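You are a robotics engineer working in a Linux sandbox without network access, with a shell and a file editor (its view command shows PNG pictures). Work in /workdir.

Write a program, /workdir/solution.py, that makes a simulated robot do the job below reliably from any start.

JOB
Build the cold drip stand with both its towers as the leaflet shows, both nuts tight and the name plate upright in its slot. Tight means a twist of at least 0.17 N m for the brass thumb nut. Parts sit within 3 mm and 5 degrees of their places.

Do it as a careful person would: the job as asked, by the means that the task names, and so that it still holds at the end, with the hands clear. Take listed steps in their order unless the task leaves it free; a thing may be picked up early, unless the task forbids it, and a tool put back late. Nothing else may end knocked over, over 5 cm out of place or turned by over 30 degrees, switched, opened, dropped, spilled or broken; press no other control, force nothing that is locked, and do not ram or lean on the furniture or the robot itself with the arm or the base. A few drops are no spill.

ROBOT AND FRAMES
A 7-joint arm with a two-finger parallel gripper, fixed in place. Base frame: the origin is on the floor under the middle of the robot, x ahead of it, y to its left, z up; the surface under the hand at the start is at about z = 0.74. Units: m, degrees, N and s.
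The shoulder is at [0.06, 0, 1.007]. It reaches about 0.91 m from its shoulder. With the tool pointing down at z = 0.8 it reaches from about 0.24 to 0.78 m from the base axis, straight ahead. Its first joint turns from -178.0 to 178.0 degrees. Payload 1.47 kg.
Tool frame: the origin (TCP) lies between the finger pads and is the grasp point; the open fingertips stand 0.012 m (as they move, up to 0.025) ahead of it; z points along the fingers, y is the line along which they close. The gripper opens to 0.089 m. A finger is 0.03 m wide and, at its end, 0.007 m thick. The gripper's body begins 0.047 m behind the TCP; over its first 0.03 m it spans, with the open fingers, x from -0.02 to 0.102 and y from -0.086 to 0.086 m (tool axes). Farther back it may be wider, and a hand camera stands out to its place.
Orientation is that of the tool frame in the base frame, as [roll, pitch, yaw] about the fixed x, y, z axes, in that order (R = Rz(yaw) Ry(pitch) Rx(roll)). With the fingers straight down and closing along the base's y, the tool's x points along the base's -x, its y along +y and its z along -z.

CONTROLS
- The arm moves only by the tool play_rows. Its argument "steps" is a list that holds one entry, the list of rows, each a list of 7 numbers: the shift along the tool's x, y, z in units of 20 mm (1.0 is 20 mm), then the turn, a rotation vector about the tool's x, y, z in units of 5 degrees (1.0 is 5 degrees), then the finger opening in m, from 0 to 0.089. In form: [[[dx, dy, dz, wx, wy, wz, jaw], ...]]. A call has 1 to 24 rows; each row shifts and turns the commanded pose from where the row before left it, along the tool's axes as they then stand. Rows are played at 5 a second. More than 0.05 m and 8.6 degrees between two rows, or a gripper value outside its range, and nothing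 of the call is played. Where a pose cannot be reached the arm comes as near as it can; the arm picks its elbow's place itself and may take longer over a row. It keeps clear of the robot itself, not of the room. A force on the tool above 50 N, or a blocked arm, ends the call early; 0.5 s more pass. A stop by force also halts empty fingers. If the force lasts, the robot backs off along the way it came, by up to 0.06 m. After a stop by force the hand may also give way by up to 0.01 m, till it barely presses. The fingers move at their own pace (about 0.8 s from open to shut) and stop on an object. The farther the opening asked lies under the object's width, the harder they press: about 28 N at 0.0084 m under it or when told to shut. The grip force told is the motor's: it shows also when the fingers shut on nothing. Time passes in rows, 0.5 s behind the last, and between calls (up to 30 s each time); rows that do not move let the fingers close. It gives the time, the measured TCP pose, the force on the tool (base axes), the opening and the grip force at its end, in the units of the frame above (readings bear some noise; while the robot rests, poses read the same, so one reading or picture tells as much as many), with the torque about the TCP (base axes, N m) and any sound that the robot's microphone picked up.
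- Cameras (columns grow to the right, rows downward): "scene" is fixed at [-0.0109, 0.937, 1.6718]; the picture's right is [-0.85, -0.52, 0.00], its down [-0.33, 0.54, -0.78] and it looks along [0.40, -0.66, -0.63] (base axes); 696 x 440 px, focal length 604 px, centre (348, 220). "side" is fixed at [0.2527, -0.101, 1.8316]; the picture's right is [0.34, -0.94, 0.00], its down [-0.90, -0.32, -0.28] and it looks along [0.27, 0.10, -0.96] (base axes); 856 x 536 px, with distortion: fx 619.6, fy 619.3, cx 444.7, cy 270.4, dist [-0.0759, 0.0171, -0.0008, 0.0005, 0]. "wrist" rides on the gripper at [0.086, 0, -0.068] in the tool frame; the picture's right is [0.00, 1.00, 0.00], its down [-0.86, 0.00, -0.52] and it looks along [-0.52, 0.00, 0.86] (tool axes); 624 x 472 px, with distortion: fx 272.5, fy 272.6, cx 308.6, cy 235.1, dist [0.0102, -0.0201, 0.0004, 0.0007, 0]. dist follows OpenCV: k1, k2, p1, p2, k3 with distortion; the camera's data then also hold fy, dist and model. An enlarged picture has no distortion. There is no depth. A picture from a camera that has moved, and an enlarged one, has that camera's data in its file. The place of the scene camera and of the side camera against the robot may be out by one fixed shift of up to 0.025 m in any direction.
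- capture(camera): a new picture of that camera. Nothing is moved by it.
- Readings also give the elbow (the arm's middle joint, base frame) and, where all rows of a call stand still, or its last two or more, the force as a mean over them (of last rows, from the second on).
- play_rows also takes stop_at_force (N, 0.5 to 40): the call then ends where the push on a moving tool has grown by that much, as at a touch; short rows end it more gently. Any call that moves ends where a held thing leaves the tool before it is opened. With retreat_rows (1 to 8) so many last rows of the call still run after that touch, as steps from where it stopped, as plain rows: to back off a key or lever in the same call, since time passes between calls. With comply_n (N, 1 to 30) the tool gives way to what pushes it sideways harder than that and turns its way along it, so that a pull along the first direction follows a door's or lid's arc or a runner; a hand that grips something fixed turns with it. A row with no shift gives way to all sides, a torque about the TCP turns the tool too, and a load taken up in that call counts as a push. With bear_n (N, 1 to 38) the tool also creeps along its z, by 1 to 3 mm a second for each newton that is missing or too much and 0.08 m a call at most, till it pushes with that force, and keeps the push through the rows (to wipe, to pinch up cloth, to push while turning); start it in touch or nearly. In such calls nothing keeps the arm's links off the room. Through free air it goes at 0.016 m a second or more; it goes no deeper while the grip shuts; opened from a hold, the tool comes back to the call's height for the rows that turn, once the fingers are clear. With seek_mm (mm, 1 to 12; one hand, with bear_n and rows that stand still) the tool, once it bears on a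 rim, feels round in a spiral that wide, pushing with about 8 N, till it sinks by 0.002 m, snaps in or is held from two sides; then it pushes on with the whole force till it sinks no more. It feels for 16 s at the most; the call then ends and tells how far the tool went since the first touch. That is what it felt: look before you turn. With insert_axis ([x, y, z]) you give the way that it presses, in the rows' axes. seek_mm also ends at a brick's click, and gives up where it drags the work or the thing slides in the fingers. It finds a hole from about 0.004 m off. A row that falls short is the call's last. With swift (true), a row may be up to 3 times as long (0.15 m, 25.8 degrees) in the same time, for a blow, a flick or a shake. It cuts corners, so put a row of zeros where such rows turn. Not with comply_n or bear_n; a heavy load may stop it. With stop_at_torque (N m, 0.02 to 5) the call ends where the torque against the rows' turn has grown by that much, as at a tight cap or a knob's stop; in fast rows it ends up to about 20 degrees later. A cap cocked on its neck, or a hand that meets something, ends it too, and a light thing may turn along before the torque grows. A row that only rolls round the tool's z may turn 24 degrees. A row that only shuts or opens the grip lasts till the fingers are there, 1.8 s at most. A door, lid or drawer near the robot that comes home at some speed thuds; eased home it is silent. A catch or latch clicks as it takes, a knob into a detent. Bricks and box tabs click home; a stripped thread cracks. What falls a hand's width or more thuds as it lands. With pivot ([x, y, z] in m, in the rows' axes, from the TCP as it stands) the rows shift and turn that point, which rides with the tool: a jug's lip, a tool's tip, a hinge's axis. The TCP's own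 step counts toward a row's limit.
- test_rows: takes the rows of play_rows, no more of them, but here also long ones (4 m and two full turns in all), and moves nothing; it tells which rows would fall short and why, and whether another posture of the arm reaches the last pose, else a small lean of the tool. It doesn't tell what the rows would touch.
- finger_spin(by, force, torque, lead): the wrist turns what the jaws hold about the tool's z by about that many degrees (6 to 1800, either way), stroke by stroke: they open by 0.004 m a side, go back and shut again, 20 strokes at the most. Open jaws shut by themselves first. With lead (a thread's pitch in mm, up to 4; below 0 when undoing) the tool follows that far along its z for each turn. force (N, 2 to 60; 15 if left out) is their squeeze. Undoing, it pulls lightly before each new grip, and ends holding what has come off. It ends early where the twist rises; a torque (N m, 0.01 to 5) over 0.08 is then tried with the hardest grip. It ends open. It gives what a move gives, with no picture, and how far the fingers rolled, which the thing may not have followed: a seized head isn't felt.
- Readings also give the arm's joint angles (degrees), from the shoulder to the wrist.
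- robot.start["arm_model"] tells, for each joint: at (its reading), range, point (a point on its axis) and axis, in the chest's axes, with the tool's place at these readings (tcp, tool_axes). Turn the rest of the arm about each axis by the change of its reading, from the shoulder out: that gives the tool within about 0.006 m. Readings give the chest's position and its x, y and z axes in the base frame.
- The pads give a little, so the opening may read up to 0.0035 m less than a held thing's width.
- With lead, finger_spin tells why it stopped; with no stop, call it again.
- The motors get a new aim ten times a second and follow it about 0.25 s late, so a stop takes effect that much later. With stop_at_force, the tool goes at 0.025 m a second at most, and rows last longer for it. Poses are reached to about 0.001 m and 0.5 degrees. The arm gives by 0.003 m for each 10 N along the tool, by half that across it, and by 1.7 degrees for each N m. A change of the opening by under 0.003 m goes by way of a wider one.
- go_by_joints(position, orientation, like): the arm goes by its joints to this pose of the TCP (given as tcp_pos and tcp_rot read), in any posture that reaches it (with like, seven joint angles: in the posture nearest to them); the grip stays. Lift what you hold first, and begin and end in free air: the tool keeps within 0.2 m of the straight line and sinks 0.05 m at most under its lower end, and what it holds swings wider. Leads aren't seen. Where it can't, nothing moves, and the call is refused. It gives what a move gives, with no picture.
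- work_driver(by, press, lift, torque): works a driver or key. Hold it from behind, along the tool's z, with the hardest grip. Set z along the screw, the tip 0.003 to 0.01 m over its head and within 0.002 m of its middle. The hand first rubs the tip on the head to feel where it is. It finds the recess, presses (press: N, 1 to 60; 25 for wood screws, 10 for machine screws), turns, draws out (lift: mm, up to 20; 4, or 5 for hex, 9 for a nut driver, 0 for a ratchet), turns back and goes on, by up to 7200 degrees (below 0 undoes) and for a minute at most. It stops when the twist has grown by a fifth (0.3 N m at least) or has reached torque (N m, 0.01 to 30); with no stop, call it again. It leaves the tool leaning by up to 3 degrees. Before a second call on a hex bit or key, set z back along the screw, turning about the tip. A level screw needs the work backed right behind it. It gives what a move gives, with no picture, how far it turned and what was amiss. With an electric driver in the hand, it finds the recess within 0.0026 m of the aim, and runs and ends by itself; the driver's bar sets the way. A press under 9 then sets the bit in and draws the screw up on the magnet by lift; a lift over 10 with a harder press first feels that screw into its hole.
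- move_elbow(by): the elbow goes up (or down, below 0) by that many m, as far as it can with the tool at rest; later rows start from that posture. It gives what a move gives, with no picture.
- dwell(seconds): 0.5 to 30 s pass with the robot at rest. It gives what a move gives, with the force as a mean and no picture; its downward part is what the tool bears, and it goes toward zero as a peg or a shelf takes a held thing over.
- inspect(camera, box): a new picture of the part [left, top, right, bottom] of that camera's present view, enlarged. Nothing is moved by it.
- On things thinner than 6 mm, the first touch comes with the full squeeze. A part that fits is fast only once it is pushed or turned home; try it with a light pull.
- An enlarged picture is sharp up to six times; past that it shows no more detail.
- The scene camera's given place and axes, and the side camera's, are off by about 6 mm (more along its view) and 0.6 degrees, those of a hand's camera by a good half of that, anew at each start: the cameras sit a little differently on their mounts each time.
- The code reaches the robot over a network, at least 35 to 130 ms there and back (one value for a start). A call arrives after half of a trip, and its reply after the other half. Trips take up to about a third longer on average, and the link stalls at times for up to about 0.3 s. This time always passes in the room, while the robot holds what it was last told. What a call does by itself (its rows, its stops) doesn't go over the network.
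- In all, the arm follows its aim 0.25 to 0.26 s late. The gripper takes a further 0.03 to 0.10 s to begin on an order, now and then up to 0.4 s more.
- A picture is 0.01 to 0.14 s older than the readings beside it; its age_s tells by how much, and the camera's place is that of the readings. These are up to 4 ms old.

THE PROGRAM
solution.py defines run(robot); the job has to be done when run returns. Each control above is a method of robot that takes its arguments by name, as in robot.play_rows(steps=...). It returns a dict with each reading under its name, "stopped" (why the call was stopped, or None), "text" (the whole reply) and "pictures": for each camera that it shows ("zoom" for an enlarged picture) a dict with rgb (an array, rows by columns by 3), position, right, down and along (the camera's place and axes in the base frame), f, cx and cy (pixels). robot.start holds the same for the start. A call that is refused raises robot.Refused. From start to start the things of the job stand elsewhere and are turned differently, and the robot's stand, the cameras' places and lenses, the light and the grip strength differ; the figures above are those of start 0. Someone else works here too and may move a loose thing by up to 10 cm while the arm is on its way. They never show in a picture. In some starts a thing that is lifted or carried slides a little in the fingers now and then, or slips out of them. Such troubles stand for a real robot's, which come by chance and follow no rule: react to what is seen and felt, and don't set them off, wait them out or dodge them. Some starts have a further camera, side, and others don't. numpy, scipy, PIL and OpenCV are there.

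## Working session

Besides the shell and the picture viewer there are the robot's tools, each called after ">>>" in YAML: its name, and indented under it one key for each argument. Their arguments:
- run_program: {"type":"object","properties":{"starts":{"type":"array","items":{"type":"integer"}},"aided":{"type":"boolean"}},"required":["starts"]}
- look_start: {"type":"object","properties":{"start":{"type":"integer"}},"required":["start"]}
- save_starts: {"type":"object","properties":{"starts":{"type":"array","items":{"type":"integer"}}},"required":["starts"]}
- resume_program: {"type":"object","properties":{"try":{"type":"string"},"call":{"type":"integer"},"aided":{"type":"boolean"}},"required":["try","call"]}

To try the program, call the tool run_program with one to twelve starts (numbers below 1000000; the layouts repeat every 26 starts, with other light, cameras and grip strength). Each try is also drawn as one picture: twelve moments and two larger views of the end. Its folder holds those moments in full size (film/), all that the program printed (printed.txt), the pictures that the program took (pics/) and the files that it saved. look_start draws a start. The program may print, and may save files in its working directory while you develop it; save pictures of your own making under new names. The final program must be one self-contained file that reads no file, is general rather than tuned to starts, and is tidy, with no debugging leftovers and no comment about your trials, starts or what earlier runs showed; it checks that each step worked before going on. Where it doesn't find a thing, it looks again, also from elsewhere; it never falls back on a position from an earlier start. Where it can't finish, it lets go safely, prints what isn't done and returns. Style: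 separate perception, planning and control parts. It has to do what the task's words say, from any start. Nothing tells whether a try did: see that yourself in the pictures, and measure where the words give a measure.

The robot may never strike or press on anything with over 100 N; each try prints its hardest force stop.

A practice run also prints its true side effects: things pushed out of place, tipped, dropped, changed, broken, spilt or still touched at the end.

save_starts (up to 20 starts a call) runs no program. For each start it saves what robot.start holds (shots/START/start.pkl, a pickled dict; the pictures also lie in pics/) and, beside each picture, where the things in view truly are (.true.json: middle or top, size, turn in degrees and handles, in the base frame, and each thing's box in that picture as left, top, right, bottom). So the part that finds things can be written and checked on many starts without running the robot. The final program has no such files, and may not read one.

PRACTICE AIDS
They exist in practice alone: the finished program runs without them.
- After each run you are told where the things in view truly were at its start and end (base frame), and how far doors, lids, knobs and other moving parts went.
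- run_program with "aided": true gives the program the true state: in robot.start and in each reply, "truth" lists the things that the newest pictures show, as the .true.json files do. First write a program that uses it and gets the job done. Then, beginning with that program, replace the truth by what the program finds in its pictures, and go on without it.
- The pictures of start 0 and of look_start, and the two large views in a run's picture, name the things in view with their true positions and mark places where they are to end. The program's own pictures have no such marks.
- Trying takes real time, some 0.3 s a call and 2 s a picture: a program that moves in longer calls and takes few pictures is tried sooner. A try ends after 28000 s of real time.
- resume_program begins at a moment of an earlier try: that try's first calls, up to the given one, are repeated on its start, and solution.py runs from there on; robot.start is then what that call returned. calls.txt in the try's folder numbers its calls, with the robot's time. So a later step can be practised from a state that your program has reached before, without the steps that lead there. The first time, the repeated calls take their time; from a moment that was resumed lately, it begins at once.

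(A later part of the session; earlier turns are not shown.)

```bash
cd /workdir; cat src/e_job.py
```

```text
# ======================================================================================
# The job
# ======================================================================================

SURVEY_OFFSETS = (0.0, 0.10, -0.10)
STACKED = (GLASS, BASKET, VALVE, TANK, LID)
HOVER = 0.022           # from a held part's foot down to what it goes into, while it is looked at
SEATED = 0.0025         # how far over its seat a part may come to rest
TIGHT = 0.17
MISHAPS_PER_STEP = 6


class Job:
    def __init__(self, robot):
        self.arm = Arm(robot)
        self.scene = Scene(*find_table(robot.start["pictures"]["scene"]))
        self.off_centre = {}    # for each tower, how far its topmost part sits from its axis

    # ---- Moving

    def go_to(self, goal, floor=None):
        arm = self.arm
        if arm.hand.kind is None and arm.elbow_has_strayed():
            way = polar(arm.pose)
            self.follow_route(Polar(np.clip(way.distance, 0.4, 0.5), way.bearing, way.twist).at(TABLE_Z + 0.40), floor)
            arm.straighten_elbow()
        self.follow_route(goal, floor)

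    def follow_route(self, goal, floor):
        scene, arm = self.scene, self.arm
        if scene.stand is None:
            legs = route(None, arm.aim.pose, goal, arm.hand, TABLE_Z + 0.32)
        else:
            legs = route(Room(scene), arm.aim.pose, goal, arm.hand, floor or travel_floor(scene, arm.hand))
        if legs is None:
            raise Mishap("there is no clear way for the arm")
        arm.travel(legs)

    # ---- Looking round

    def views_from(self, poses, box):
        self.arm.release(WIDEST)
        views = []
        for pose in poses:
            self.go_to(pose, TABLE_Z + 0.17)
            views.append(self.arm.look(box))
        return views

    def close_views(self, site):
        return self.views_from(close_poses(self.scene, site), SURVEY_BOX)

    def place_stand(self, survey):
        """Finds table, leaflet and stand in the survey, and tells whether that worked.

        The stand is then measured from close by, and while it is bare the camera is calibrated on it.
        """
        scene, mount = self.scene, self.arm.mount
        if scene.leaflet is None:
            scene.table, scene.table_size = TableMap(survey, scene.table, np.add(scene.table_size, 0.1)).table()
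            scene.leaflet = TableMap(survey, scene.table, scene.table_size).leaflet()
        stand = None if scene.leaflet is None else find_stand(map_of(survey, scene), scene)
        if stand is not None:
            scene.stand = fit_stand(survey, replace(scene, stand=stand), mount)
            scene.stand = fit_stand(survey + self.close_views(scene.stand[:3, 3]), scene, mount)
            print('stand', scene.stand[:2, 3] * 1000, yaw_of(scene.stand), 'mount', self.arm.mount.error * 1000)  # DEV
        return stand is not None

    def examine(self, site):
        """Looks at a site from three sides, and notes a missing part that is there in any attitude."""
        scene = self.scene
        views, found = self.close_views(site), []
        area = TableMap([view.without(scene.known(), scene.leaflet) for view in views], frame((*site[:2], TABLE_Z)), (0.16, 0.16))
        for kind in set(scene.missing()):
            middles = [middle for middle in area.patches(scene, kind, 1) if np.hypot(*(middle - site)[:2]) > 0.012]
            found += [identify(views, scene, kind, middle) for middle in [site] + middles]
        score, part = best_of(found)
        if score > 0.43:
            scene.loose.append(part)

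    def examine_seat(self):
        """Notes the part whose turn it is if it has come to rest on the stand."""
        kind, seat = self.scene.left_to_do()[0]
        pose = self.scene.seat_pose(kind, seat)
        part = find_landed(self.close_views(pose[:3, 3]), kind, pose)
        if part is not None:
            self.scene.loose.append(part)

    def find_missing(self, survey, earlier):
        """Adds the upright parts in the survey, and examines newcomers, poor matches and odd patches."""
        scene = self.scene
        found = find_parts(map_of(survey, scene), scene)
        scene.loose += found
        for part, score in found.items():
            stayed = any(other.kind is part.kind and apart(other.pose, part.pose) < 0.004 for other in earlier)
            print('    found', part.kind.name, (part.pose[:2, 3] * 1000).round(), '%.2f' % score, stayed)  # DEV
            if score < 0.5 or (earlier and not stayed):
                scene.loose.remove(part)
                self.examine(part.middle)
        if earlier and scene.left_to_do()[0][0] in scene.missing() and not scene.landed(*scene.left_to_do()[0]):
            self.examine_seat()
        for kind in set(scene.missing()):
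            views = [view.without(scene.known()) for view in survey]
            for site in map_of(views, scene).patches(scene, kind, scene.missing().count(kind) + 1):
                if kind in scene.missing() and all(part.gap_to(site) > 0 for part in scene.loose):
                    self.examine(site)
            site = site_on_boards(survey, scene, kind) if earlier and kind in scene.missing() else None
            if site is not None:
                self.examine(site)

    def take_stock(self):
        """Finds leaflet, stand and loose parts, with further rounds of views while anything is missing."""
        scene, survey, placed = self.scene, [], False
        earlier = list(scene.loose)
        for offset in SURVEY_OFFSETS:
            survey += self.views_from(survey_poses(scene, offset), SURVEY_BOX)
            if not placed:
                placed = self.place_stand(survey)
                scene.loose = [] if placed else scene.loose
            if placed:
                self.find_missing(survey, earlier)
                print('stock', len(scene.loose), 'missing', [kind.name for kind in scene.missing()])  # DEV
                if not scene.missing():
                    return
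        if not placed:
            raise Mishap("the stand's base wasn't found")

    # ---- Picking and setting down

    def approach(self, part, grasp):
        self.arm.jaw = self.arm.hand.opening = grasp.opening
        self.go_to(grasp.lookout(part))

    def take(self, part, grasp):
        """Goes down from the lookout and grips a part."""
        arm, name, tool = self.arm, part.kind.name, grasp.tool(part)
        arm.play(line(arm.aim.pose, raised(grasp.lookout(part), 0.006 - LOOK_AHEAD), 0.01))
        if arm.feel_toward(tool, 6) and arm.pose[2, 3] > tool[2, 3] + 0.002:
            raise Mishap(f"the fingers met something beside the {name}")
        if not arm.grip(grasp.width):
            raise Mishap(f"the fingers didn't get hold of the {name}")
        self.scene.loose.remove(part)
        arm.hand = grasp.taken(part, arm.pose)

    def pick(self, part, grasp):
        """Looks at a part from close by, grips it and lifts it."""
        self.approach(part, grasp)
        pose = locate(self.arm.look(CLOSE_BOX), part)
        if pose is None:
            raise Mishap(f"the {part.kind.name} isn't where it was")
        part.pose = pose
        self.take(part, grasp)
        self.arm.rise((grasp.lookout(part) - grasp.tool(part))[2, 3])
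        self.arm.check_hold()

    def set_down(self, release):
        """Lowers the held part onto the table by touch and lets it go."""
        arm = self.arm
        self.go_to(raised(release, 0.025))
        arm.feel_toward(raised(release, -0.004), 4)
        arm.check_hold()
        part = arm.held().settled()
        arm.release(arm.hand.opening + FINGER_PLAY)
        self.scene.loose.append(part)
        arm.rise(arm.hand.above(arm.pose, part.top + LOOK_AHEAD)[2, 3] - arm.pose[2, 3])

    def make(self, move):
        print('  move', move.part.kind.name, (move.part.pose[:3, 3] * 1000).round(), 'tilt %.0f' % tilt_of(move.part.pose), np.array(polar(move.grasp.tool(move.part))), '->', np.array(polar(move.release)))  # DEV
        self.pick(move.part, move.grasp)
        self.set_down(move.release)

    def clear_the_way(self):
        """Moves the parts that lie on the stand or that it would shut in."""
        for part in list(self.scene.loose):
            move = plan_move(self.scene, part) if must_make_way(self.scene, part) else None
            if move is not None:
                self.make(move)

    def fetch(self, kind, seat):
        """Picks a part of the kind from above, after standing it up or moving it or a neighbour if need be."""
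        scene = self.scene
        for _ in range(8):
            parts = sorted((part for part in scene.loose if part.kind is kind), key=lambda part: apart(part.pose, seat))
            if not parts:
                raise Mishap(f"no {kind.name} was found")
            for part in parts:
                grasp = best_grasp(scene, part, building_grasps(part), polar(self.arm.pose).twist)
                if grasp is not None:
                    return self.pick(part, grasp)
            move = next(filter(None, (plan_access(scene, part) for part in parts)), None)
            if move is None:
                break
            self.make(move)
        raise Mishap(f"the {kind.name} can't be reached")

    def empty_hand(self):
        """Sets a held part down on a free spot, or takes the empty fingers off what they touch."""
        arm = self.arm
        if arm.hand.kind is not None:
            part = arm.held()
            release = free_spot(self.scene, part, arm.hand, 0.0)
            if release is None:
                raise Mishap(f"there is no free spot for the {part.kind.name}")
            self.set_down(release)
        else:
            arm.release(arm.opening + RELEASE_PLAY)
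            arm.rise(0.05, 0.005)

    # ---- Building

    def rest_pose(self, kind, seat):
        """Where a part is lowered to: in line with the part under it, but drawn a little toward the axis."""
        offset = self.off_centre.get(seat, np.zeros(3))
        pull = 0.0 if kind is DISC else min(1.0, 0.0004 / (np.linalg.norm(offset) + 1e-9))
        return shifted(raised(self.scene.seat_pose(kind, seat), kind.let_go), offset * (1 - pull))

    def insert(self, seat):
        """Brings the held part to its seat: a nut onto its thread, and a disc over its ledge."""
        arm, scene, kind = self.arm, self.scene, self.arm.hand.kind
        rest, entry = self.rest_pose(kind, seat), kind.entry - kind.seat - kind.let_go
        for _ in range(4):
            self.go_to(raised(placement(scene, rest, arm.hand, polar(arm.pose).twist), entry + HOVER))
            view = arm.look(CLOSE_BOX)
            if len(scene.built) < 2 and not shows_base(view.without([arm.held()]), scene):
                raise Mishap("the stand's base isn't where it was")
            arm.hand.hold = hold_in(view, kind, arm.hand.hold)
            arm.line_up(raised(placement(scene, rest, arm.hand, polar(arm.pose).twist), entry + 0.003))
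            if self.sink(seat):
                return
        raise Mishap(f"the {kind.name} doesn't go into its place")

    def sink(self, seat):
        """Feels the held part into its seat and tells whether it went in; if not, it is drawn out again."""
        kind = self.arm.hand.kind
        rest, entry = self.rest_pose(kind, seat), kind.entry - kind.seat - kind.let_go
        short = self.lower(rest)
        if SEATED < short < entry + SEATED and kind is not DISC:
            self.arm.seek()
            short = self.lower(rest)
        if -0.0035 - kind.let_go < short < SEATED:
            return True
        self.arm.rise(entry + HOVER - short, 0.003)
        return False

    def lower(self, rest):
        """Lowers the held part as long as it gives way, and tells how far it stays over the rest pose."""
        arm, kind = self.arm, self.arm.hand.kind
        beyond, force = {DISC: (0.0, 3), COLUMN: (0.005, 10)}.get(kind, (0.005, 5))
        short = arm.held().pose[2, 3] - rest[2, 3]
        while True:
            arm.feel_toward(raised(arm.pose, -short - beyond), force)
            arm.check_hold()
            before, short = short, arm.held().pose[2, 3] - rest[2, 3]
            print('    short %.1f' % (short * 1000), ((arm.held().pose - rest)[:2, 3] * 1000).round(1))  # DEV
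            if short < SEATED or before - short < 0.007:
                return short

    def centre(self, seat):
        """Slides the seated part, within its play, onto the axis of its tower."""
        arm = self.arm
        for _ in range(2):
            offset = (self.scene.seat_pose(arm.hand.kind, seat) - arm.held().pose)[:3, 3] * (1, 1, 0)
            if np.linalg.norm(offset) > 0.0007:
                arm.feel_toward(shifted(arm.pose, offset), 3)
        print('    centred', ((arm.held().pose - self.scene.seat_pose(arm.hand.kind, seat))[:3, 3] * 1000).round(1))  # DEV

    def tighten(self, seat):
        """Spins the held nut down, then grips it anew and twists it until the wrist feels that it is tight."""
        arm, nut = self.arm, Part(NUT, self.scene.seat_pose(NUT, seat))
        if DEV_SKIP: return arm.release(NUT.width + RELEASE_PLAY)  # DEV
        tool = top_grasp(NUT, polar(nut.pose).bearing + 30 - yaw_of(nut.pose)).tool(nut)
        taken = 0.0
        for _ in range(4):
            if taken < TIGHT / 2:
                arm.spin_nut()
            arm.play(line(arm.aim.pose, raised(tool, 0.003), 0.01))
            arm.feel_toward(tool, 6)
            taken = arm.twist_nut() if arm.grip(NUT.width) else 0.0
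            arm.release(NUT.width + RELEASE_PLAY)
            if taken > TIGHT + 0.01:
                return
        raise Mishap("the thumb nut doesn't get tight")

    def press_disc(self, seat):
        """Presses the disc flat onto its ledge with the shut fingers, and checks its height."""
        arm, disc = self.arm, Part(DISC, self.scene.seat_pose(DISC, seat))
        arm.rise(0.015)
        arm.set_jaw(0)
        tool = arm.hand.above(arm.aim.pose, disc.top)
        for force in (4, 8):
            arm.feel_toward(raised(tool, -0.004), force)
            print('    disc %.1f' % ((arm.pose - tool)[2, 3] * 1000))  # DEV
            if abs(arm.pose[2, 3] - tool[2, 3]) < SEATED:
                return
        raise Mishap("the spreader disc doesn't lie flat")

    def check_seat(self, kind, seat):
        """Looks at a part that was just put in its place, and notes how it sits."""
        arm, part = self.arm, Part(kind, self.scene.seat_pose(kind, seat))
        arm.rise(arm.hand.above(arm.pose, part.top + LOOK_AHEAD)[2, 3] - arm.pose[2, 3])
        found = pose_near(arm.look(CLOSE_BOX), kind, part.pose)
        if DEV_SKIP and kind is NUT: return  # DEV
        if found is None or tilt_of(found) > 5 or (kind is not DISC and apart(found, part.pose) > 0.003):
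            raise Mishap(f"the {kind.name} doesn't sit in its place")
        if kind in STACKED:
            self.off_centre[seat] = (found - part.pose)[:3, 3] * (1, 1, 0)

    def reseat(self, part, seat):
        """Takes hold of a part that rests on the stand and works it into its seat; a disc is left to be pressed."""
        grasp = grasp_in_place(self.scene, part, polar(self.arm.pose).twist)
        if part.kind is DISC:
            self.scene.loose.remove(part)
            return self.approach(Part(DISC, self.scene.seat_pose(DISC, seat)), grasp)
        self.approach(part, grasp)
        self.take(part, grasp)
        if not self.sink(seat):
            self.insert(seat)

    def install(self, kind, seat):
        landed = self.scene.landed(kind, seat)
        if landed is None:
            self.fetch(kind, self.scene.seat_pose(kind, seat))
            self.insert(seat)
        else:
            self.reseat(landed, seat)
        if kind in STACKED:
            self.centre(seat)
        if kind is NUT:
            self.tighten(seat)
        else:
            self.arm.release(kind.width + RELEASE_PLAY)
        if kind is DISC:
            self.press_disc(seat)
        self.check_seat(kind, seat)
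        self.scene.built.append((kind, seat))

    def build(self):
        """Works through the leaflet, and after each mishap takes stock anew."""
        scene, mishaps = self.scene, Counter()
        while scene.left_to_do():
            try:
                if mishaps:
                    self.empty_hand()
                self.take_stock()
                self.clear_the_way()
                while scene.left_to_do():
                    self.install(*scene.left_to_do()[0])
            except Mishap as mishap:
                step = scene.left_to_do()[0]
                mishaps[step] += 1
                if mishaps[step] == MISHAPS_PER_STEP:
                    raise
                print(f"Looking again: {mishap}.")
                dev_mishap(self, step, mishap)  # DEV

    def withdraw(self):
        self.empty_hand()
        self.go_to(Polar(0.33, polar(self.scene.table).bearing).at(TABLE_Z + 0.38))


def run(robot):
    job = Job(robot)
    for stage in (job.build, job.withdraw):
        try:
            stage()
        except Exception as reason:
            if not isinstance(reason, Mishap): import traceback; traceback.print_exc(file=sys.stdout)  # DEV
            print(f"Stopped: {reason}.")
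    left = job.scene.left_to_do()
    print("Not done: " + ", ".join(kind.name for kind, _ in left) if left else "The stand is built.")
    print('=' * 2100)  # DEV
```

```bash
cd /workdir; for s in 52 53 54 57 58 59 63; do echo "== $s"; grep -v "^   shot\|short\|centred\|found \|^====" runs/031_start$s/printed.txt | tail -14 | cut -c1-210; done; cat dev/x10.py
```

```text
== 52
   _play2      t659 n1 [ 607.1  395.7 1078.8] err [-0.5 -2.  -1.8] F [-0.2, -1.0, -0.8] w 88.9/0 J3 6 J7 2  
   _play2      t664 n20 [517.   20.5 941.8] err [0.2 0.2 1.8] F [-0.2, 0.2, 0.1] w 88.9/0 J3 -18 J7 90  
   _play2      t667 n13 [516.9  21.  939.4] err [ 0.1  0.7 -0.6] F [-0.2, 0.8, -0.4] w 88.9/0 J3 -18 J7 0  
   _play2      t670 n13 [515.7  20.7 938.6] err [-1.1  0.4 -1.4] F [-0.5, -0.5, 0.5] w 88.9/0 J3 -17 J7 -90  
stand [517.02  20.  ] -89.9832273897851 mount [-0.59 -0.55  1.92 -4.   -0.32 -0.45 -1.06]
stock 13 missing []
== step 7 thumb nut t 670.4 cpu 130
Looking again: the thumb nut can't be reached.
!! mishap m7 t 670.4
Stopped: the thumb nut can't be reached.
   _play2      t688 n1 [515.8  20.7 938.7] err [-0.8  0.3 -1.1] F [0.1, -0.8, 0.2] w 88.9/0 J3 -17 J7 -90  
   _play2      t690 n12 [516.6  20.9 989.6] err [0.2 0.5 0. ] F [-0.1, -0.1, 0.3] w 88.9/0 J3 -16 J7 -89  
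   _play2      t694 n13 [ 390.3   11.5 1119.1] err [ 0.5 -0.5 -0.9] F [-0.1, 0.3, 0.5] w 88.9/0 J3 -7 J7 3  
Not done: thumb nut, brew glass, brew glass, filter basket, filter basket, spreader disc, spreader disc, drip valve, drip valve, water tank, water tank, tank lid, tank lid
== 53
    lying brew glass [242.9  80.9 768. ] 0.05/90 [234.  85. 768.] | -
    lying brew glass [237.9  44.7 768. ] 0.05/0 [228.  20. 774.] | -
    boards brew glass 
stock 10 missing ['brew glass', 'brew glass']
== step 8 brew glass t 2190.2 cpu 678
Looking again: no brew glass was found.
!! mishap m9 t 2190.2
Stopped: no brew glass was found.
   _play2      t2221 n1 [306.7 108.8 940.5] err [-0.1 -0.3  0.3] F [-0.5, 0.5, 0.2] w 89.1/0 J3 -34 J7 -65  
   _play2      t2224 n12 [306.5 108.5 989. ] err [-0.3 -0.5 -1.3] F [-0.4, 0.0, 0.4] w 89.1/0 J3 -30 J7 -66  
   _play2      t2226 n7 [ 425.2  160.4 1140.4] err [-0.9 -0.7  0.4] F [0.0, 0.4, -0.4] w 89.1/0 J3 -41 J7 -78  
    straighten [75.2, -19.4, -40.8, 102.4, -12.5, 92.5, -78.2] [29.5, -13.8, -4.7, 102.9, -1.2, 90.8, -88.9] 2227.6
   _play2      t2231 n15 [ 386.9   42.6 1120.4] err [-0.2 -0.9  0.4] F [0.3, 0.5, -0.2] w 89.1/0 J3 -0 J7 -0  
Not done: brew glass, brew glass, filter basket, filter basket, spreader disc, spreader disc, drip valve, drip valve, water tank, water tank, tank lid, tank lid
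== 54
    patches column [([0.35100001096725464, 0.8180000185966492], 0.2)]
    lying column [343.9 839.2 754. ] 0.64/90 [342. 841. 754.] | 0.32/140 [332. 810. 785.]
    lying column [351.4 817.9 754. ] 0.64/90 [342. 841. 754.] | 0.35/39 [332. 807. 787.]
stock 16 missing []
== step 4 column t 745.7 cpu 179
Looking again: the column can't be reached.
!! mishap m6 t 745.7
Stopped: the column can't be reached.
   _play2      t768 n1 [279.4 649.4 941. ] err [-0.3 -0.2  0.9] F [0.3, 0.0, 0.0] w 88.6/0 J3 27 J7 -82  
   _play2      t772 n12 [279.7 648.1 988.8] err [ 0.  -1.5 -1.5] F [-0.5, 0.3, -0.2] w 88.6/0 J3 45 J7 -82  
   _play2      t775 n11 [ 218.9  469.9 1137.9] err [-1.6 -3.6 -2.1] F [-0.3, -0.6, -0.3] w 88.6/0 J3 71 J7 -81  
    straighten [10.7, 13.3, 71.0, 82.1, -12.6, 93.2, -80.8] [66.6, 5.5, 5.3, 82.2, -0.6, 92.1, -89.3] 777.0
   _play2      t781 n15 [ 268.2  256.8 1119.9] err [ 0.7  0.2 -0.1] F [0.1, -0.2, -0.2] w 88.6/0 J3 1 J7 -0  
Not done: column, shelf, thumb nut, thumb nut, brew glass, brew glass, filter basket, filter basket, spreader disc, spreader disc, drip valve, drip valve, water tank, water tank, tank lid, tank lid
== 57
   _play2      t842 n19 [764.  310.5 858.7] err [ 0.6 -0.4  1.7] F [-0.3, 0.0, 0.2] w 71.7/0 J3 -27 J7 -13  
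    locate carafe [764.5 311.7] shift 0.5 score 0.77 colour 0.7
   _play2      t843 n2 [763.6 311.4 843.2] err [0.7 0.4 0.2] F [-0.5, 0.1, -0.8] w 71.7/0 J3 -27 J7 -13  
   _play2      t846 n9 [763.8 311.  793.2] err [ 0.9 -0.   0.8] F [-0.4, -0.4, 0.0] w 72.0/0 J3 -25 J7 -14  
   _play2      t847 n1 [763.6 310.9 792.9] err [ 0.1 -0.1 -0. ] F [-1.0, -0.1, 0.2] w 55.4/22 J3 -25 J7 -14  
   _play2      t849 n6 [761.2 312.  856.7] err [-2.3  1.  -0.8] F [-0.4, 0.6, -2.4] w 55.4/23 J3 -26 J7 -12  
   _play2      t851 n20 [751.  246.4 907.9] err [ 74.4 185.7  90.5] F [1.0, -0.3, 0.0] w 44.5/0 J3 -30 J7 -14 stopped in row 8: the held thing left the tool; the commanded pose is  
Looking again: the carafe slipped out of the fingers.
!! mishap m7 t 850.9
Stopped: the carafe slipped out of the fingers.
   _play2      t852 n1 [751.1 247.2 909.4] err [0.1 0.8 1.5] F [0.3, 0.2, 0.2] w 56.6/0 J3 -29 J7 -14  
   _play2      t855 n12 [752.1 246.8 959.9] err [ 1.  -0.1  1. ] F [0.2, -0.1, 0.4] w 56.6/0 J3 -30 J7 -12  
   _play2      t860 n20 [ 320.9  200.6 1121.7] err [-1.7  0.7  1.7] F [-0.1, 0.5, -0.4] w 56.6/0 J3 -20 J7 11  
Not done: carafe, carafe, column, column, shelf, thumb nut, thumb nut, brew glass, brew glass, filter basket, filter basket, spreader disc, spreader disc, drip valve, drip valve, water tank, water tank, tank li
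== 58
   _play2      t1672 n1 [ 493.2  409.2 1000.2] err [-0.  -0.6  0.2] F [0.3, 0.5, -0.2] w 88.6/0 J3 -10 J7 87  
   _play2      t1675 n13 [493.4 409.1 980.1] err [ 0.2 -0.7  0.1] F [-0.9, 0.7, 0.0] w 88.6/0 J3 1 J7 0  
   _play2      t1678 n13 [492.3 409.  999.6] err [-0.9 -0.8 -0.4] F [0.7, -0.2, 0.0] w 88.6/0 J3 15 J7 -86  
    patches spreader disc []
    lying spreader disc [493.2 409.8 748.5] 0.26/138 [464. 412. 750.] | 0.44/82 [463. 400. 761.]
stock 7 missing []
== step 13 spreader disc t 1678.5 cpu 261
Looking again: the spreader disc can't be reached.
!! mishap m10 t 1678.5
Stopped: the spreader disc can't be reached.
   _play2      t1688 n1 [492.4 409.  999.6] err [-0.7 -0.7 -0.3] F [-0.1, 0.3, -0.4] w 88.6/0 J3 15 J7 -86  
   _play2      t1691 n12 [ 492.4  409.2 1049.8] err [-0.6 -0.4 -0.1] F [0.6, -0.4, -0.9] w 88.6/0 J3 15 J7 -86  
   _play2      t1694 n13 [ 308.1  217.5 1117.7] err [ 0.5 -0.7 -2.3] F [0.5, -0.4, 0.7] w 88.6/0 J3 10 J7 -6  
Not done: spreader disc, drip valve, drip valve, water tank, water tank, tank lid, tank lid
== 59
   _play2      t918 n1 [310.9 491.8 925.9] err [0.1 0.5 0.1] F [-0.5, -0.8, -0.3] w 23.7/28 J3 -3 J7 -73  
   _play2      t918 n1 [311.  491.6 924.3] err [ 0.2  0.3 -0. ] F [0.1, -0.7, -0.3] w 23.7/28 J3 -3 J7 -72  
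   _play2      t920 n4 [310.3 491.8 906.4] err [-0.7  0.2  5.1] F [0.3, 0.0, -0.1] w 23.7/28 J3 -3 J7 -72 stopped in row 4: the force on the tool changed by as much as was aske 
   _play2      t921 n1 [310.3 491.8 906.3] err [ 0.   0.  -0.1] F [-0.3, -0.2, 0.0] w 35.5/0 J3 -3 J7 -72  
   _play2      t922 n3 [309.6 491.  931.9] err [-0.7 -0.8 -0.6] F [-0.4, -0.2, 0.2] w 35.5/0 J3 -3 J7 -72  
    seat thumb nut [ 3.9 -0.3] free [ 2.1 -0.2  2.5] tilt 0.3 scores 0.81 0.90
== step 7 thumb nut t 921.9 cpu 246
Looking again: no thumb nut was found.
!! mishap m3 t 921.9
Stopped: no thumb nut was found.
   _play2      t923 n1 [309.6 491.  931.8] err [-0.4 -0.4 -0.4] F [0.1, -1.6, 0.1] w 47.4/0 J3 -3 J7 -72  
   _play2      t926 n12 [309.  492.2 982.2] err [-0.9  0.9  0.1] F [0.1, 0.3, -0.4] w 47.4/0 J3 -2 J7 -72  
   _play2      t929 n12 [ 266.5  259.2 1122.2] err [0.9 1.1 2.2] F [-0.5, 0.8, 0.4] w 47.4/0 J3 -4 J7 2  
Not done: thumb nut, brew glass, brew glass, filter basket, filter basket, spreader disc, spreader disc, drip valve, drip valve, water tank, water tank, tank lid, tank lid
== 63
   _play2      t832 n1 [590.   40.9 939.8] err [-0.4 -0.5 -0.2] F [0.3, 0.0, 0.8] w 88.8/0 J3 -26 J7 85  
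   _play2      t835 n13 [591.   40.4 939.5] err [ 0.6 -1.  -0.5] F [0.1, 0.3, -0.2] w 88.8/0 J3 -16 J7 -3  
   _play2      t838 n13 [590.9  41.  939. ] err [ 0.5 -0.4 -1. ] F [0.1, -0.9, -0.3] w 88.8/0 J3 -6 J7 -91  
    patches column [([0.5889999866485596, 0.04399999976158142], 0.29)]
    lying column [590.4  41.4 754. ] 0.76/90 [592.  41. 754.]
stock 16 missing []
== step 4 column t 838.5 cpu 183
Looking again: the column can't be reached.
!! mishap m7 t 838.5
Stopped: the column can't be reached.
   _play2      t844 n1 [591.  41. 939.] err [ 0.5 -0.3 -0.9] F [0.5, 0.1, -0.2] w 88.8/0 J3 -6 J7 -91  
   _play2      t847 n12 [590.1  41.4 988.6] err [-0.5  0.1 -1.1] F [0.5, 0.3, 0.4] w 88.8/0 J3 -6 J7 -91  
   _play2      t850 n14 [ 385.    61.3 1121.2] err [0.7 0.4 1.2] F [-0.4, 0.0, 0.2] w 88.8/0 J3 0 J7 0  
Not done: column, shelf, thumb nut, thumb nut, brew glass, brew glass, filter basket, filter basket, spreader disc, spreader disc, drip valve, drip valve, water tank, water tank, tank lid, tank lid

# stress test: parts are let go at random moments early in the carry
def dev_mishap(job, step, mishap):
    DEV_MISHAPS.append(step); dev_save(job, 'm%d' % len(DEV_MISHAPS))
    print('!! mishap m%d t %.1f' % (len(DEV_MISHAPS), job.arm.reply['t']))
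    if str(mishap).startswith('no ') or DEV_MISHAPS.count(step) > 4 or len(DEV_MISHAPS) > 16: raise mishap
RNG = []
_take, _play = Job.take, Arm.play
def _take2(job, part, grasp):
    if not RNG: RNG.append(np.random.default_rng(int(abs(job.arm.mount.error[0]) * 1e9)))
    on_stand = part.is_on_stand
    _take(job, part, grasp)
    job.arm.drop_in = int(RNG[0].integers(3, 19)) if RNG[0].random() < 0.27 and not on_stand and len(DEV_MISHAPS) < 10 else None
def _play2(arm, poses, **options):
    k = getattr(arm, 'drop_in', None)
    if k is None or arm.hand.kind is None or options:
        arm.drop_in = None
        return _play(arm, poses, **options)
    if k >= len(poses):
        arm.drop_in = max(1, k - len(poses) - 2)
        return _play(arm, poses)
    arm.drop_in = None
    batch = poses[:k + 2]
    rows = [np.r_[(np.linalg.inv(a) @ b)[:3, 3] / 0.02, turn_between(a, b) / 5, arm.jaw if i < k - 1 else min(WIDEST, arm.opening + 0.004)].tolist()
            for i, (a, b) in enumerate(zip([arm.aim.pose] + batch, batch))]
    held = Part(arm.hand.kind, batch[k] @ arm.hand.hold)
    arm.read(arm.robot.play_rows(steps=[rows])); arm.aim = Aim(arm.pose)
    print('DROP', held.kind.name, (held.middle * 1000).round(), 'height %.0f' % ((held.bottom - TABLE_Z) * 1000), 't %.0f' % arm.reply['t'], arm.reply.get('sound') or '')
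    _play(arm, [arm.aim.pose] * 3)
    return False
Job.take, Arm.play = _take2, _play2
```

```bash
cd /workdir; for s in 52 53 54 55 56 57 58 59 60 61 62 63; do echo "== $s"; grep "^DROP\|^Looking again\|^  move\|^stock\|^Stopped\|The stand is" runs/031_start$s/printed.txt | cut -c1-150 | sed 's/Looking again: /  > /' | grep -v "slipped out\|missing \[\]" ; done
```

```text
== 52
  move carafe [ 721. -319.  740.] tilt 0 [  0.73 -25.79   0.    10.    -0.  ] -> [  0.67 -27.38   0.    10.    -0.  ]
DROP column [517. 128. 947.] height 159 t 174 
DROP thumb nut [576.  73. 907.] height 159 t 326 
  > the thumb nut can't be reached.
  > the thumb nut can't be reached.
  > the thumb nut can't be reached.
  > the thumb nut can't be reached.
  > the thumb nut can't be reached.
Stopped: the thumb nut can't be reached.
== 53
  move tank lid [636. 247. 740.] tilt 0 [ 0.63 23.23 15.    0.   -0.  ] -> [ 0.66 24.97 15.   -0.   -0.  ]
DROP carafe [ 717. -216.  828.] height 50 t 120 
  move carafe [471. 584. 740.] tilt 0 [ 0.71 54.84  0.   10.   -0.  ] -> [ 0.67 55.63  0.   10.   -0.  ]
DROP column [370. 367. 904.] height 116 t 295 
DROP column [435.  -1. 904.] height 116 t 396 
  move drip valve [455. 360. 740.] tilt 0 [ 0.53 42.33 75.    0.   -0.  ] -> [ 0.61 62.26 75.   -0.   -0.  ]
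  move column [384. 361. 754.] tilt 90 [  0.58  46.33  -8.81 -28.    -0.  ] -> [  0.54  49.82 -92.02  62.    -0.  ]
  move column [407. 419. 754.] tilt 90 [  0.61  43.43 -44.14 -28.    -0.  ] -> [  0.58  48.1  -91.87  62.    -0.  ]
DROP column [462. 418. 876.] height 88 t 683 
DROP brew glass [515. 135. 948.] height 174 t 860 
stock 11 missing ['brew glass']
stock 11 missing ['brew glass']
stock 11 missing ['brew glass']
DROP brew glass [ 640. -327.  852.] height 78 t 1286 
stock 11 missing ['brew glass']
stock 11 missing ['brew glass']
stock 11 missing ['brew glass']
DROP brew glass [ 645. -254.  852.] height 78 t 1741 
stock 10 missing ['brew glass', 'brew glass']
stock 10 missing ['brew glass', 'brew glass']
stock 10 missing ['brew glass', 'brew glass']
  > no brew glass was found.
Stopped: no brew glass was found.
== 54
  move thumb nut [517. 404. 740.] tilt 0 [ 0.61 41.47  0.    0.   -0.  ] -> [ 0.57 25.91  0.   -0.   -0.  ]
  move tank lid [376. 590. 740.] tilt 0 [ 0.67 61.82 45.    0.   -0.  ] -> [ 0.67 78.53 45.    0.   -0.  ]
  move name plate [311. 644. 740.] tilt 0 [ 0.69 68.72 75.47  0.   -0.  ] -> [ 0.67 68.63 75.47  0.   -0.  ]
DROP column [456. 181. 904.] height 116 t 205 
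  move column [353. 773. 740.] tilt 0 [  0.82  69.43 -30.22  38.    -0.  ] -> [  0.67  65.15 -30.49  38.    -0.  ]
DROP column [353. 772. 876.] height 88 t 321 
  > the column can't be reached.
  > the column can't be reached.
  > the column can't be reached.
  > the column can't be reached.
Stopped: the column can't be reached.
== 55
  move brew glass [894. 234. 740.] tilt 0 [  0.86  15.79 -15.12  50.    -0.  ] -> [  0.67  -1.61 -15.27  50.    -0.  ]
DROP carafe [612. 179. 894.] height 116 t 152 
  move carafe [595. 160. 768.] tilt 90 [  0.52  15.38 -70.33  -0.05  -0.  ] -> [ 0.51 12.08 90.    0.   -0.  ]
  move carafe [518. 100. 768.] tilt 90 [  0.5   12.25  -0.25 -28.    -0.  ] -> [ 0.47 -2.68 91.98 62.   -0.  ]
DROP carafe [526.  -5. 894.] height 116 t 313 
  move carafe [493.  -3. 768.] tilt 90 [  0.4   -0.47 -89.61  -0.04  -0.  ] -> [ 0.4  21.93 90.    0.   -0.  ]
DROP carafe [454.  51. 884.] height 116 t 422 
stock 17 missing ['carafe']
stock 17 missing ['carafe']
stock 17 missing ['carafe']
  > no carafe was found.
Stopped: no carafe was found.
== 56
DROP carafe [286. 654. 894.] height 116 t 121 
  move carafe [270. 629. 768.] tilt 90 [  0.61  72.42 158.56 -14.08 -20.65] -> [ 0.59 71.55 91.12 65.   -0.  ]
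DROP carafe [252. 588. 897.] height 118 t 222 
  move carafe [219. 650. 768.] tilt 90 [  0.64  77.83 129.16 -14.08 -20.65] -> [  0.39  53.06 -92.31  65.    -0.  ]
  > the shelf isn't where it was.
DROP brew glass [398. 423. 928.] height 154 t 585 
  > the arm didn't get where it was going (None).
DROP brew glass [335. 373. 928.] height 154 t 672 
DROP brew glass [566. 324. 928.] height 154 t 767 
  move brew glass [289. 326. 768.] tilt 90 [ 0.35 54.91  0.09 -0.   -0.  ] -> [ 0.37 52.55 91.53  0.   -0.  ]
  move brew glass [253. 323. 768.] tilt 90 [  0.38  49.26 -85.26 -28.    -0.  ] -> [  0.37  56.56 -92.47  62.    -0.  ]
DROP brew glass [327. 349. 928.] height 154 t 934 
stock 11 missing ['brew glass']
stock 11 missing ['brew glass']
stock 11 missing ['brew glass']
  move brew glass [637. 298. 768.] tilt 90 [  0.69  25.59 -26.55   0.    -0.  ] -> [  0.62  25.19 -89.07   0.    -0.  ]
  move brew glass [597. 301. 768.] tilt 90 [  0.62  23.26 -87.16 -28.    -0.  ] -> [ 0.62 24.62 91.5  62.   -0.  ]
  > no brew glass was found.
Stopped: no brew glass was found.
== 57
  move thumb nut [620. 441. 740.] tilt 0 [  0.71  38.29 -30.06  10.    -0.  ] -> [  0.68  38.62 -30.11  10.    -0.  ]
DROP thumb nut [592. 423. 774.] height 26 t 72 
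  move water tank [515. 553. 740.] tilt 0 [ 0.72 50.5  15.02 10.   -0.  ] -> [ 0.67 84.01 15.03 10.   -0.  ]
DROP water tank [429. 600. 885.] height 116 t 164 
  move thumb nut [586. 420. 740.] tilt 0 [ 0.67 38.6   0.    0.   -0.  ] -> [ 0.68 38.56  0.    0.   -0.  ]
  move water tank [465. 582. 740.] tilt 0 [ 0.71 55.17  0.   10.   -0.  ] -> [ 0.67 84.03  0.   10.   -0.  ]
  move name plate [690. 382. 740.] tilt 0 [  0.74  31.27 -52.69  10.    -0.  ] -> [  0.64   9.23 -52.7   10.    -0.  ]
DROP carafe [348. 423. 894.] height 116 t 335 
  move carafe [360. 452. 768.] tilt 90 [  0.57  56.69   5.37 -28.    -0.  ] -> [  0.57  88.73 -91.63  62.    -0.  ]
DROP carafe [298. 532. 899.] height 116 t 541 
  move carafe [373. 421. 768.] tilt 90 [  0.56  52.82  75.56 -14.98  -0.  ] -> [ 0.53 58.25 90.    0.   -0.  ]
  move carafe [322. 420. 768.] tilt 90 [  0.53  58.07   0.03 -28.    -0.  ] -> [  0.57  88.73 -91.63  62.    -0.  ]
DROP carafe [113. 565. 894.] height 116 t 706 
  move carafe [765. 312. 740.] tilt 0 [ 0.77 23.84  0.   20.   -0.  ] -> [ 0.62  5.63  0.   20.   -0.  ]
== 58
  move tank lid [436. 532. 740.] tilt 0 [ 0.65 54.76 45.   -0.   -0.  ] -> [ 0.66 58.23 45.   -0.   -0.  ]
DROP tank lid [437. 531. 868.] height 116 t 79 
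  move tank lid [434. 525. 740.] tilt 0 [ 0.64 54.55 30.   -0.   -0.  ] -> [ 0.66 58.23 30.   -0.   -0.  ]
DROP column [698.  63. 876.] height 88 t 299 
  move brew glass [310. 676. 740.] tilt 0 [ 0.72 69.67  0.   10.   -0.  ] -> [ 0.67 70.61  0.   10.   -0.  ]
DROP filter basket [320. 433. 924.] height 162 t 546 
DROP filter basket [500. 186. 904.] height 142 t 645 
  move filter basket [464. 162. 763.] tilt 83 [  0.4   25.26 142.9  -28.    -0.  ] -> [ 0.4  21.35 92.24 55.   -0.  ]
  move filter basket [203. 363. 784.] tilt 180 [  0.39  68.03 -92.84 -28.    -0.  ] -> [  0.37  60.51 -90.99  67.    -0.  ]
DROP filter basket [217. 349. 851.] height 79 t 822 
  move filter basket [270. 334. 784.] tilt 180 [  0.39  58.2  104.9  -28.     0.  ] -> [  0.38  59.74 -90.95  67.    -0.  ]
  move filter basket [240. 340. 763.] tilt 83 [  0.38  55.81 -87.38 -28.    -0.  ] -> [  0.37  61.97 -92.46  55.    -0.  ]
DROP spreader disc [195. 406. 827.] height 78 t 1017 
DROP spreader disc [348. 386. 959.] height 210 t 1096 
DROP spreader disc [396. 394. 959.] height 210 t 1174 
stock 6 missing ['spreader disc']
stock 6 missing ['spreader disc']
  > the spreader disc can't be reached.
stock 6 missing ['spreader disc']
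  > the spreader disc can't be reached.
Stopped: the spreader disc can't be reached.
== 59
  move column [766. 180. 740.] tilt 0 [ 0.73 14.28  0.   10.   -0.  ] -> [ 0.66  7.71  0.   10.   -0.  ]
DROP thumb nut [206. 567. 836.] height 88 t 256 
stock 13 missing ['thumb nut']
DROP thumb nut [584. 212. 836.] height 88 t 438 
stock 13 missing ['thumb nut']
stock 13 missing ['thumb nut']
stock 13 missing ['thumb nut']
  > no thumb nut was found.
Stopped: no thumb nut was found.
== 60
  move column [751. 362. 740.] tilt 0 [ 0.78 27.47 30.17 30.   -0.  ] -> [ 0.66 34.81 30.37 30.   -0.  ]
DROP column [573. 358. 876.] height 88 t 205 
  move brew glass [121. 708. 740.] tilt 0 [ 0.71 85.08  0.   10.   -0.  ] -> [ 0.67 85.49  0.   10.   -0.  ]
  move spreader disc [745. 275. 740.] tilt 0 [ 0.74 21.89  0.   10.   -0.  ] -> [ 0.67 17.23  0.   10.   -0.  ]
  move water tank [322. 664. 740.] tilt 0 [ 0.71 68.49  0.   10.   -0.  ] -> [ 0.67 69.54  0.   10.   -0.  ]
DROP tank lid [ 442.  310. 1034.] height 282 t 654 
  move tank lid [337. 784. 740.] tilt 0 [ 0.82 70.5   0.   38.   -0.  ] -> [ 0.67 69.54  0.   38.   -0.  ]
The stand is built.
== 61
  move tank lid [ 487. -455.  740.] tilt 0 [  0.62 -46.85 -30.     0.    -0.  ] -> [  0.65 -51.08 -30.    -0.    -0.  ]
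  move carafe [ 291. -688.  740.] tilt 0 [  0.72 -71.44   0.    10.    -0.  ] -> [  0.68 -71.82   0.    10.    -0.  ]
DROP carafe [ 291. -687.  894.] height 116 t 161 
  move carafe [ 292. -688.  740.] tilt 0 [  0.72 -71.38   0.    10.    -0.  ] -> [  0.68 -71.82   0.    10.    -0.  ]
  move column [ 763. -260.  740.] tilt 0 [  0.75 -20.3    0.    20.    -0.  ] -> [  0.67 -18.     0.    20.    -0.  ]
DROP column [ 718. -221.  876.] height 88 t 322 
  move column [ 741. -240.  740.] tilt 0 [  0.72 -19.44   0.    10.    -0.  ] -> [  0.67 -18.     0.    10.    -0.  ]
DROP column [ 563. -329.  886.] height 98 t 419 
  move water tank [ 868. -244.  740.] tilt 0 [  0.84 -16.83   0.    38.    -0.  ] -> [ 0.67 -8.28  0.   38.   -0.  ]
DROP water tank [ 867. -244.  885.] height 116 t 512 
  move drip valve [854.  24. 740.] tilt 0 [ 0.79  1.75  0.   20.   -0.  ] -> [ 0.67  1.13  0.   20.   -0.  ]
DROP water tank [ 342. -487.  880.] height 111 t 895 
  move water tank [ 868. -225.  740.] tilt 0 [  0.83 -15.56   0.    38.    -0.  ] -> [ 0.67 -8.28  0.   38.   -0.  ]
The stand is built.
== 62
  move tank lid [570.  14. 740.] tilt 0 [ 0.51  1.62 60.    0.   -0.  ] -> [ 0.52 -3.38 60.   -0.   -0.  ]
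  move drip valve [283. -26. 740.] tilt 0 [  0.23  -6.57   0.   -10.    -0.  ] -> [  0.32 -57.68   0.   -10.    -0.  ]
  move tank lid [427. 303. 740.] tilt 0 [  0.48  39.49 -30.     0.    -0.  ] -> [  0.49  41.57 -30.     0.    -0.  ]
  move thumb nut [214. -67. 740.] tilt 0 [  0.17 -23.61   0.   -20.    -0.  ] -> [  0.3  -13.59   0.   -20.    -0.  ]
DROP filter basket [501. 323. 874.] height 112 t 397 
DROP spreader disc [518. -37. 899.] height 150 t 539 
DROP water tank [367. 500. 847.] height 78 t 698 
The stand is built.
== 63
  move water tank [611. 256. 740.] tilt 0 [ 0.61 24.91 15.    0.   -0.  ] -> [ 0.62 26.4  15.    0.   -0.  ]
DROP name plate [462.  70. 873.] height 116 t 93 
  move name plate [482.  83. 771.] tilt 90 [  0.45  10.04 -20.95 -15.    -0.  ] -> [  0.49  59.47 -91.73  65.    -0.  ]
DROP name plate [407. 304. 873.] height 116 t 272 
DROP column [588.  17. 876.] height 88 t 461 
  move column [692. -18. 754.] tilt 90 [  0.55   2.54 -30.72   0.    -0.  ] -> [  0.59   3.81 -94.06   0.    -0.  ]
DROP column [652.  -4. 842.] height 88 t 567 
  > the column can't be reached.
  > the column can't be reached.
  > the column can't be reached.
Stopped: the column can't be reached.
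```

```bash
cd /workdir; cat src/d_control.py
```

```text
# ======================================================================================
# Control
# ======================================================================================

SURVEY_BOX, CLOSE_BOX = [104, 0, 520, 314], [130, 125, 490, 397]
SQUEEZE = 0.012         # by how much the opening asked lies under a held part's width
NUT_PITCH_MM, NUT_TORQUE = 1.0, 0.22


class Mishap(Exception):
    """A step didn't work, but may if it is tried again."""


def line(start, goal, step=0.04, turn_step=8.0):
    """Evenly spaced poses after the start, up to the goal."""
    shift, turn = goal[:3, 3] - start[:3, 3], turn_between(start, goal)
    count = int(max(np.linalg.norm(shift) / step, np.linalg.norm(turn) / turn_step)) + 1
    poses = [shifted(start, shift * (i + 1) / count) for i in range(count)]
    for i, pose in enumerate(poses):
        pose[:3, :3] = start[:3, :3] @ Rotation.from_rotvec(turn * (i + 1) / count, degrees=True).as_matrix()
    return poses


class Aim:
    """A Kalman filter for the robot's commanded pose: rows shift it, and readings scatter about it."""
    SCATTER = np.diag([0.001] * 3 + [0.004] * 3) ** 2

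    def __init__(self, pose):
        self.pose, self.doubt = pose, 2 * self.SCATTER

    def follow(self, goal, measured):
        x, y, z = goal[:3, 3] - self.pose[:3, 3]
        lever = np.eye(6)
        lever[:3, 3:] = [[0, z, -y], [-z, 0, x], [y, -x, 0]]
        doubt = lever @ self.doubt @ lever.T + 0.02 * self.SCATTER
        gain = doubt @ np.linalg.inv(doubt + self.SCATTER)
        error = gain @ np.r_[measured[:3, 3] - goal[:3, 3],
                             Rotation.from_matrix(measured[:3, :3] @ goal[:3, :3].T).as_rotvec()]
        self.pose, self.doubt = shifted(goal, error[:3]), doubt - gain @ doubt
        self.pose[:3, :3] = Rotation.from_rotvec(error[3:]).as_matrix() @ goal[:3, :3]

    def halt(self, measured):
        """Takes the measured position as the commanded one, as after a stop on a straight way."""
        self.pose = shifted(self.pose, measured[:3, 3] - self.pose[:3, 3])
        self.doubt[:3, :3] += self.SCATTER[:3, :3]


class Arm:
    def __init__(self, robot):
        self.robot, self.mount = robot, Mount()
        self.hand, self.jaw = Hand(WIDEST), WIDEST
        self.read(robot.start)
        self.aim = Aim(self.pose)

    def read(self, reply):
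        self.reply, self.opening = reply, reply["gripper_width"]
        self.pose = frame(reply["tcp_pos"], *reply["tcp_rot"][::-1])

    def look(self, box):
        picture = self.robot.inspect(camera="wrist", box=box)["pictures"]["zoom"]
        dev_shot(self, picture)  # DEV
        return View(picture, self.pose, self.opening, self.mount)

    def play(self, poses, **options):
        """Moves through the poses, and tells whether the last was reached without a stop."""
        for first in range(0, len(poses), 24):
            batch = poses[first:first + 24]
            rows = [np.r_[(np.linalg.inv(a) @ b)[:3, 3] / 0.02, turn_between(a, b) / 5, self.jaw].tolist()
                    for a, b in zip([self.aim.pose] + batch, batch)]
            self.read(self.robot.play_rows(steps=[rows], **options))
            dev_move(self, batch, options)  # DEV
            if (self.reply["stopped"] or np.linalg.norm(self.pose[:3, 3] - batch[-1][:3, 3]) > 0.008
                    or np.linalg.norm(turn_between(self.pose, batch[-1])) > 4):
                if "stop_at_force" in options:
                    self.aim.halt(self.pose)
                else:
                    self.aim = Aim(self.pose)
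                return False
            if first + 24 < len(poses):
                self.aim.pose = batch[-1]
            else:
                self.aim.follow(batch[-1], self.pose)
        return True

    def travel(self, legs):
        """Moves along the legs, with a short rest after each so that no corner is cut."""
        poses = []
        for leg in legs:
            if len(leg) > 2 or not np.allclose(leg[0], leg[1], atol=0.001):
                poses += [pose for a, b in zip(leg, leg[1:]) for pose in line(a, b)] + [leg[-1]]
        arrived = self.play(poses or [legs[-1][-1]])
        self.check_hold()
        if not arrived:
            raise Mishap(f"the arm didn't get where it was going ({self.reply['stopped']})")

    def rise(self, height, step=0.015):
        goal = raised(self.aim.pose, height)
        self.play(line(self.aim.pose, goal, step) + [goal])

    def feel_toward(self, goal, force):
        """Goes straight from the measured pose to the goal, and tells whether something was touched before it."""
        self.aim = Aim(self.pose)
        return not self.play(line(self.pose, goal, 0.006), stop_at_force=force, comply_n=20)

    def line_up(self, goal):
        """Comes down toward a goal in short steps, until the reading shows no level error."""
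        self.play(line(self.aim.pose, raised(goal, 0.009), 0.008))
        for height in spaced(0.0075, 0, 0.0015):
            self.feel_toward(raised(goal, height), 5)
            if apart(self.pose, goal) < 0.0004:
                break

    def seek(self):
        """Bears down on a rim and feels round until the held part sinks."""
        self.play([self.aim.pose] * 3, bear_n=8, seek_mm=4)
        self.aim = Aim(self.pose)

    def elbow_has_strayed(self):
        return abs(self.reply["joint angles"][2]) > 30

    def straighten_elbow(self):
        joints, way = self.reply["joint angles"], polar(self.pose)
        with suppress(self.robot.Refused):
            self.read(self.robot.go_by_joints(position=self.reply["tcp_pos"], orientation=self.reply["tcp_rot"],
                                              like=[way.bearing, joints[1], 0, joints[3], 0, joints[5], -way.twist]))
            print('    straighten', joints, self.reply['joint angles'], self.reply['t'])  # DEV
            self.aim = Aim(self.pose)

    def set_jaw(self, opening):
        self.jaw = float(np.clip(opening, 0, WIDEST))
        self.play([self.aim.pose])

    def grip(self, width):
        """Shuts the fingers, and tells whether they hold something of that width."""
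        self.set_jaw(width - SQUEEZE)
        return -0.004 < self.opening - width < 0.003

    def release(self, opening):
        self.hand = Hand(min(opening, WIDEST))
        self.set_jaw(opening)

    def held(self):
        return Part(self.hand.kind, self.pose @ self.hand.hold)

    def check_hold(self):
        if self.hand.kind is not None and self.opening < self.jaw + 0.003:
            name, self.hand = self.hand.kind.name, Hand(self.jaw)
            raise Mishap(f"the {name} slipped out of the fingers")

    def spin_nut(self):
        """Runs the held nut down its thread until the twist rises. The fingers end open."""
        self.hand = Hand(NUT.width + RELEASE_PLAY)
        self.jaw = self.hand.opening
        for _ in range(5):
            self.read(self.robot.finger_spin(by=1800, force=15, torque=NUT_TORQUE, lead=NUT_PITCH_MM))
            print('    spin', self.reply['fingers rolled'], self.reply['tcp_pos'], self.reply['tcp_rot'], self.reply['stopped'], self.reply['t'])  # DEV
            if self.reply["stopped"]:
                break
        self.aim = Aim(self.pose)

    def twist_nut(self):
        """Turns the gripped nut in small steps until it is tight, and gives the twist that it took."""
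        twists = []
        for _ in range(40):
            self.play([self.aim.pose @ frame(yaw=1.5)])
            twists.append(self.reply["moment"][2])
            if len(twists) >= 3 and np.mean(twists[-3:]) >= NUT_TORQUE:
                break
        print('    twists', twists)  # DEV
        return np.convolve(twists, np.ones(3) / 3, "valid").max()
```

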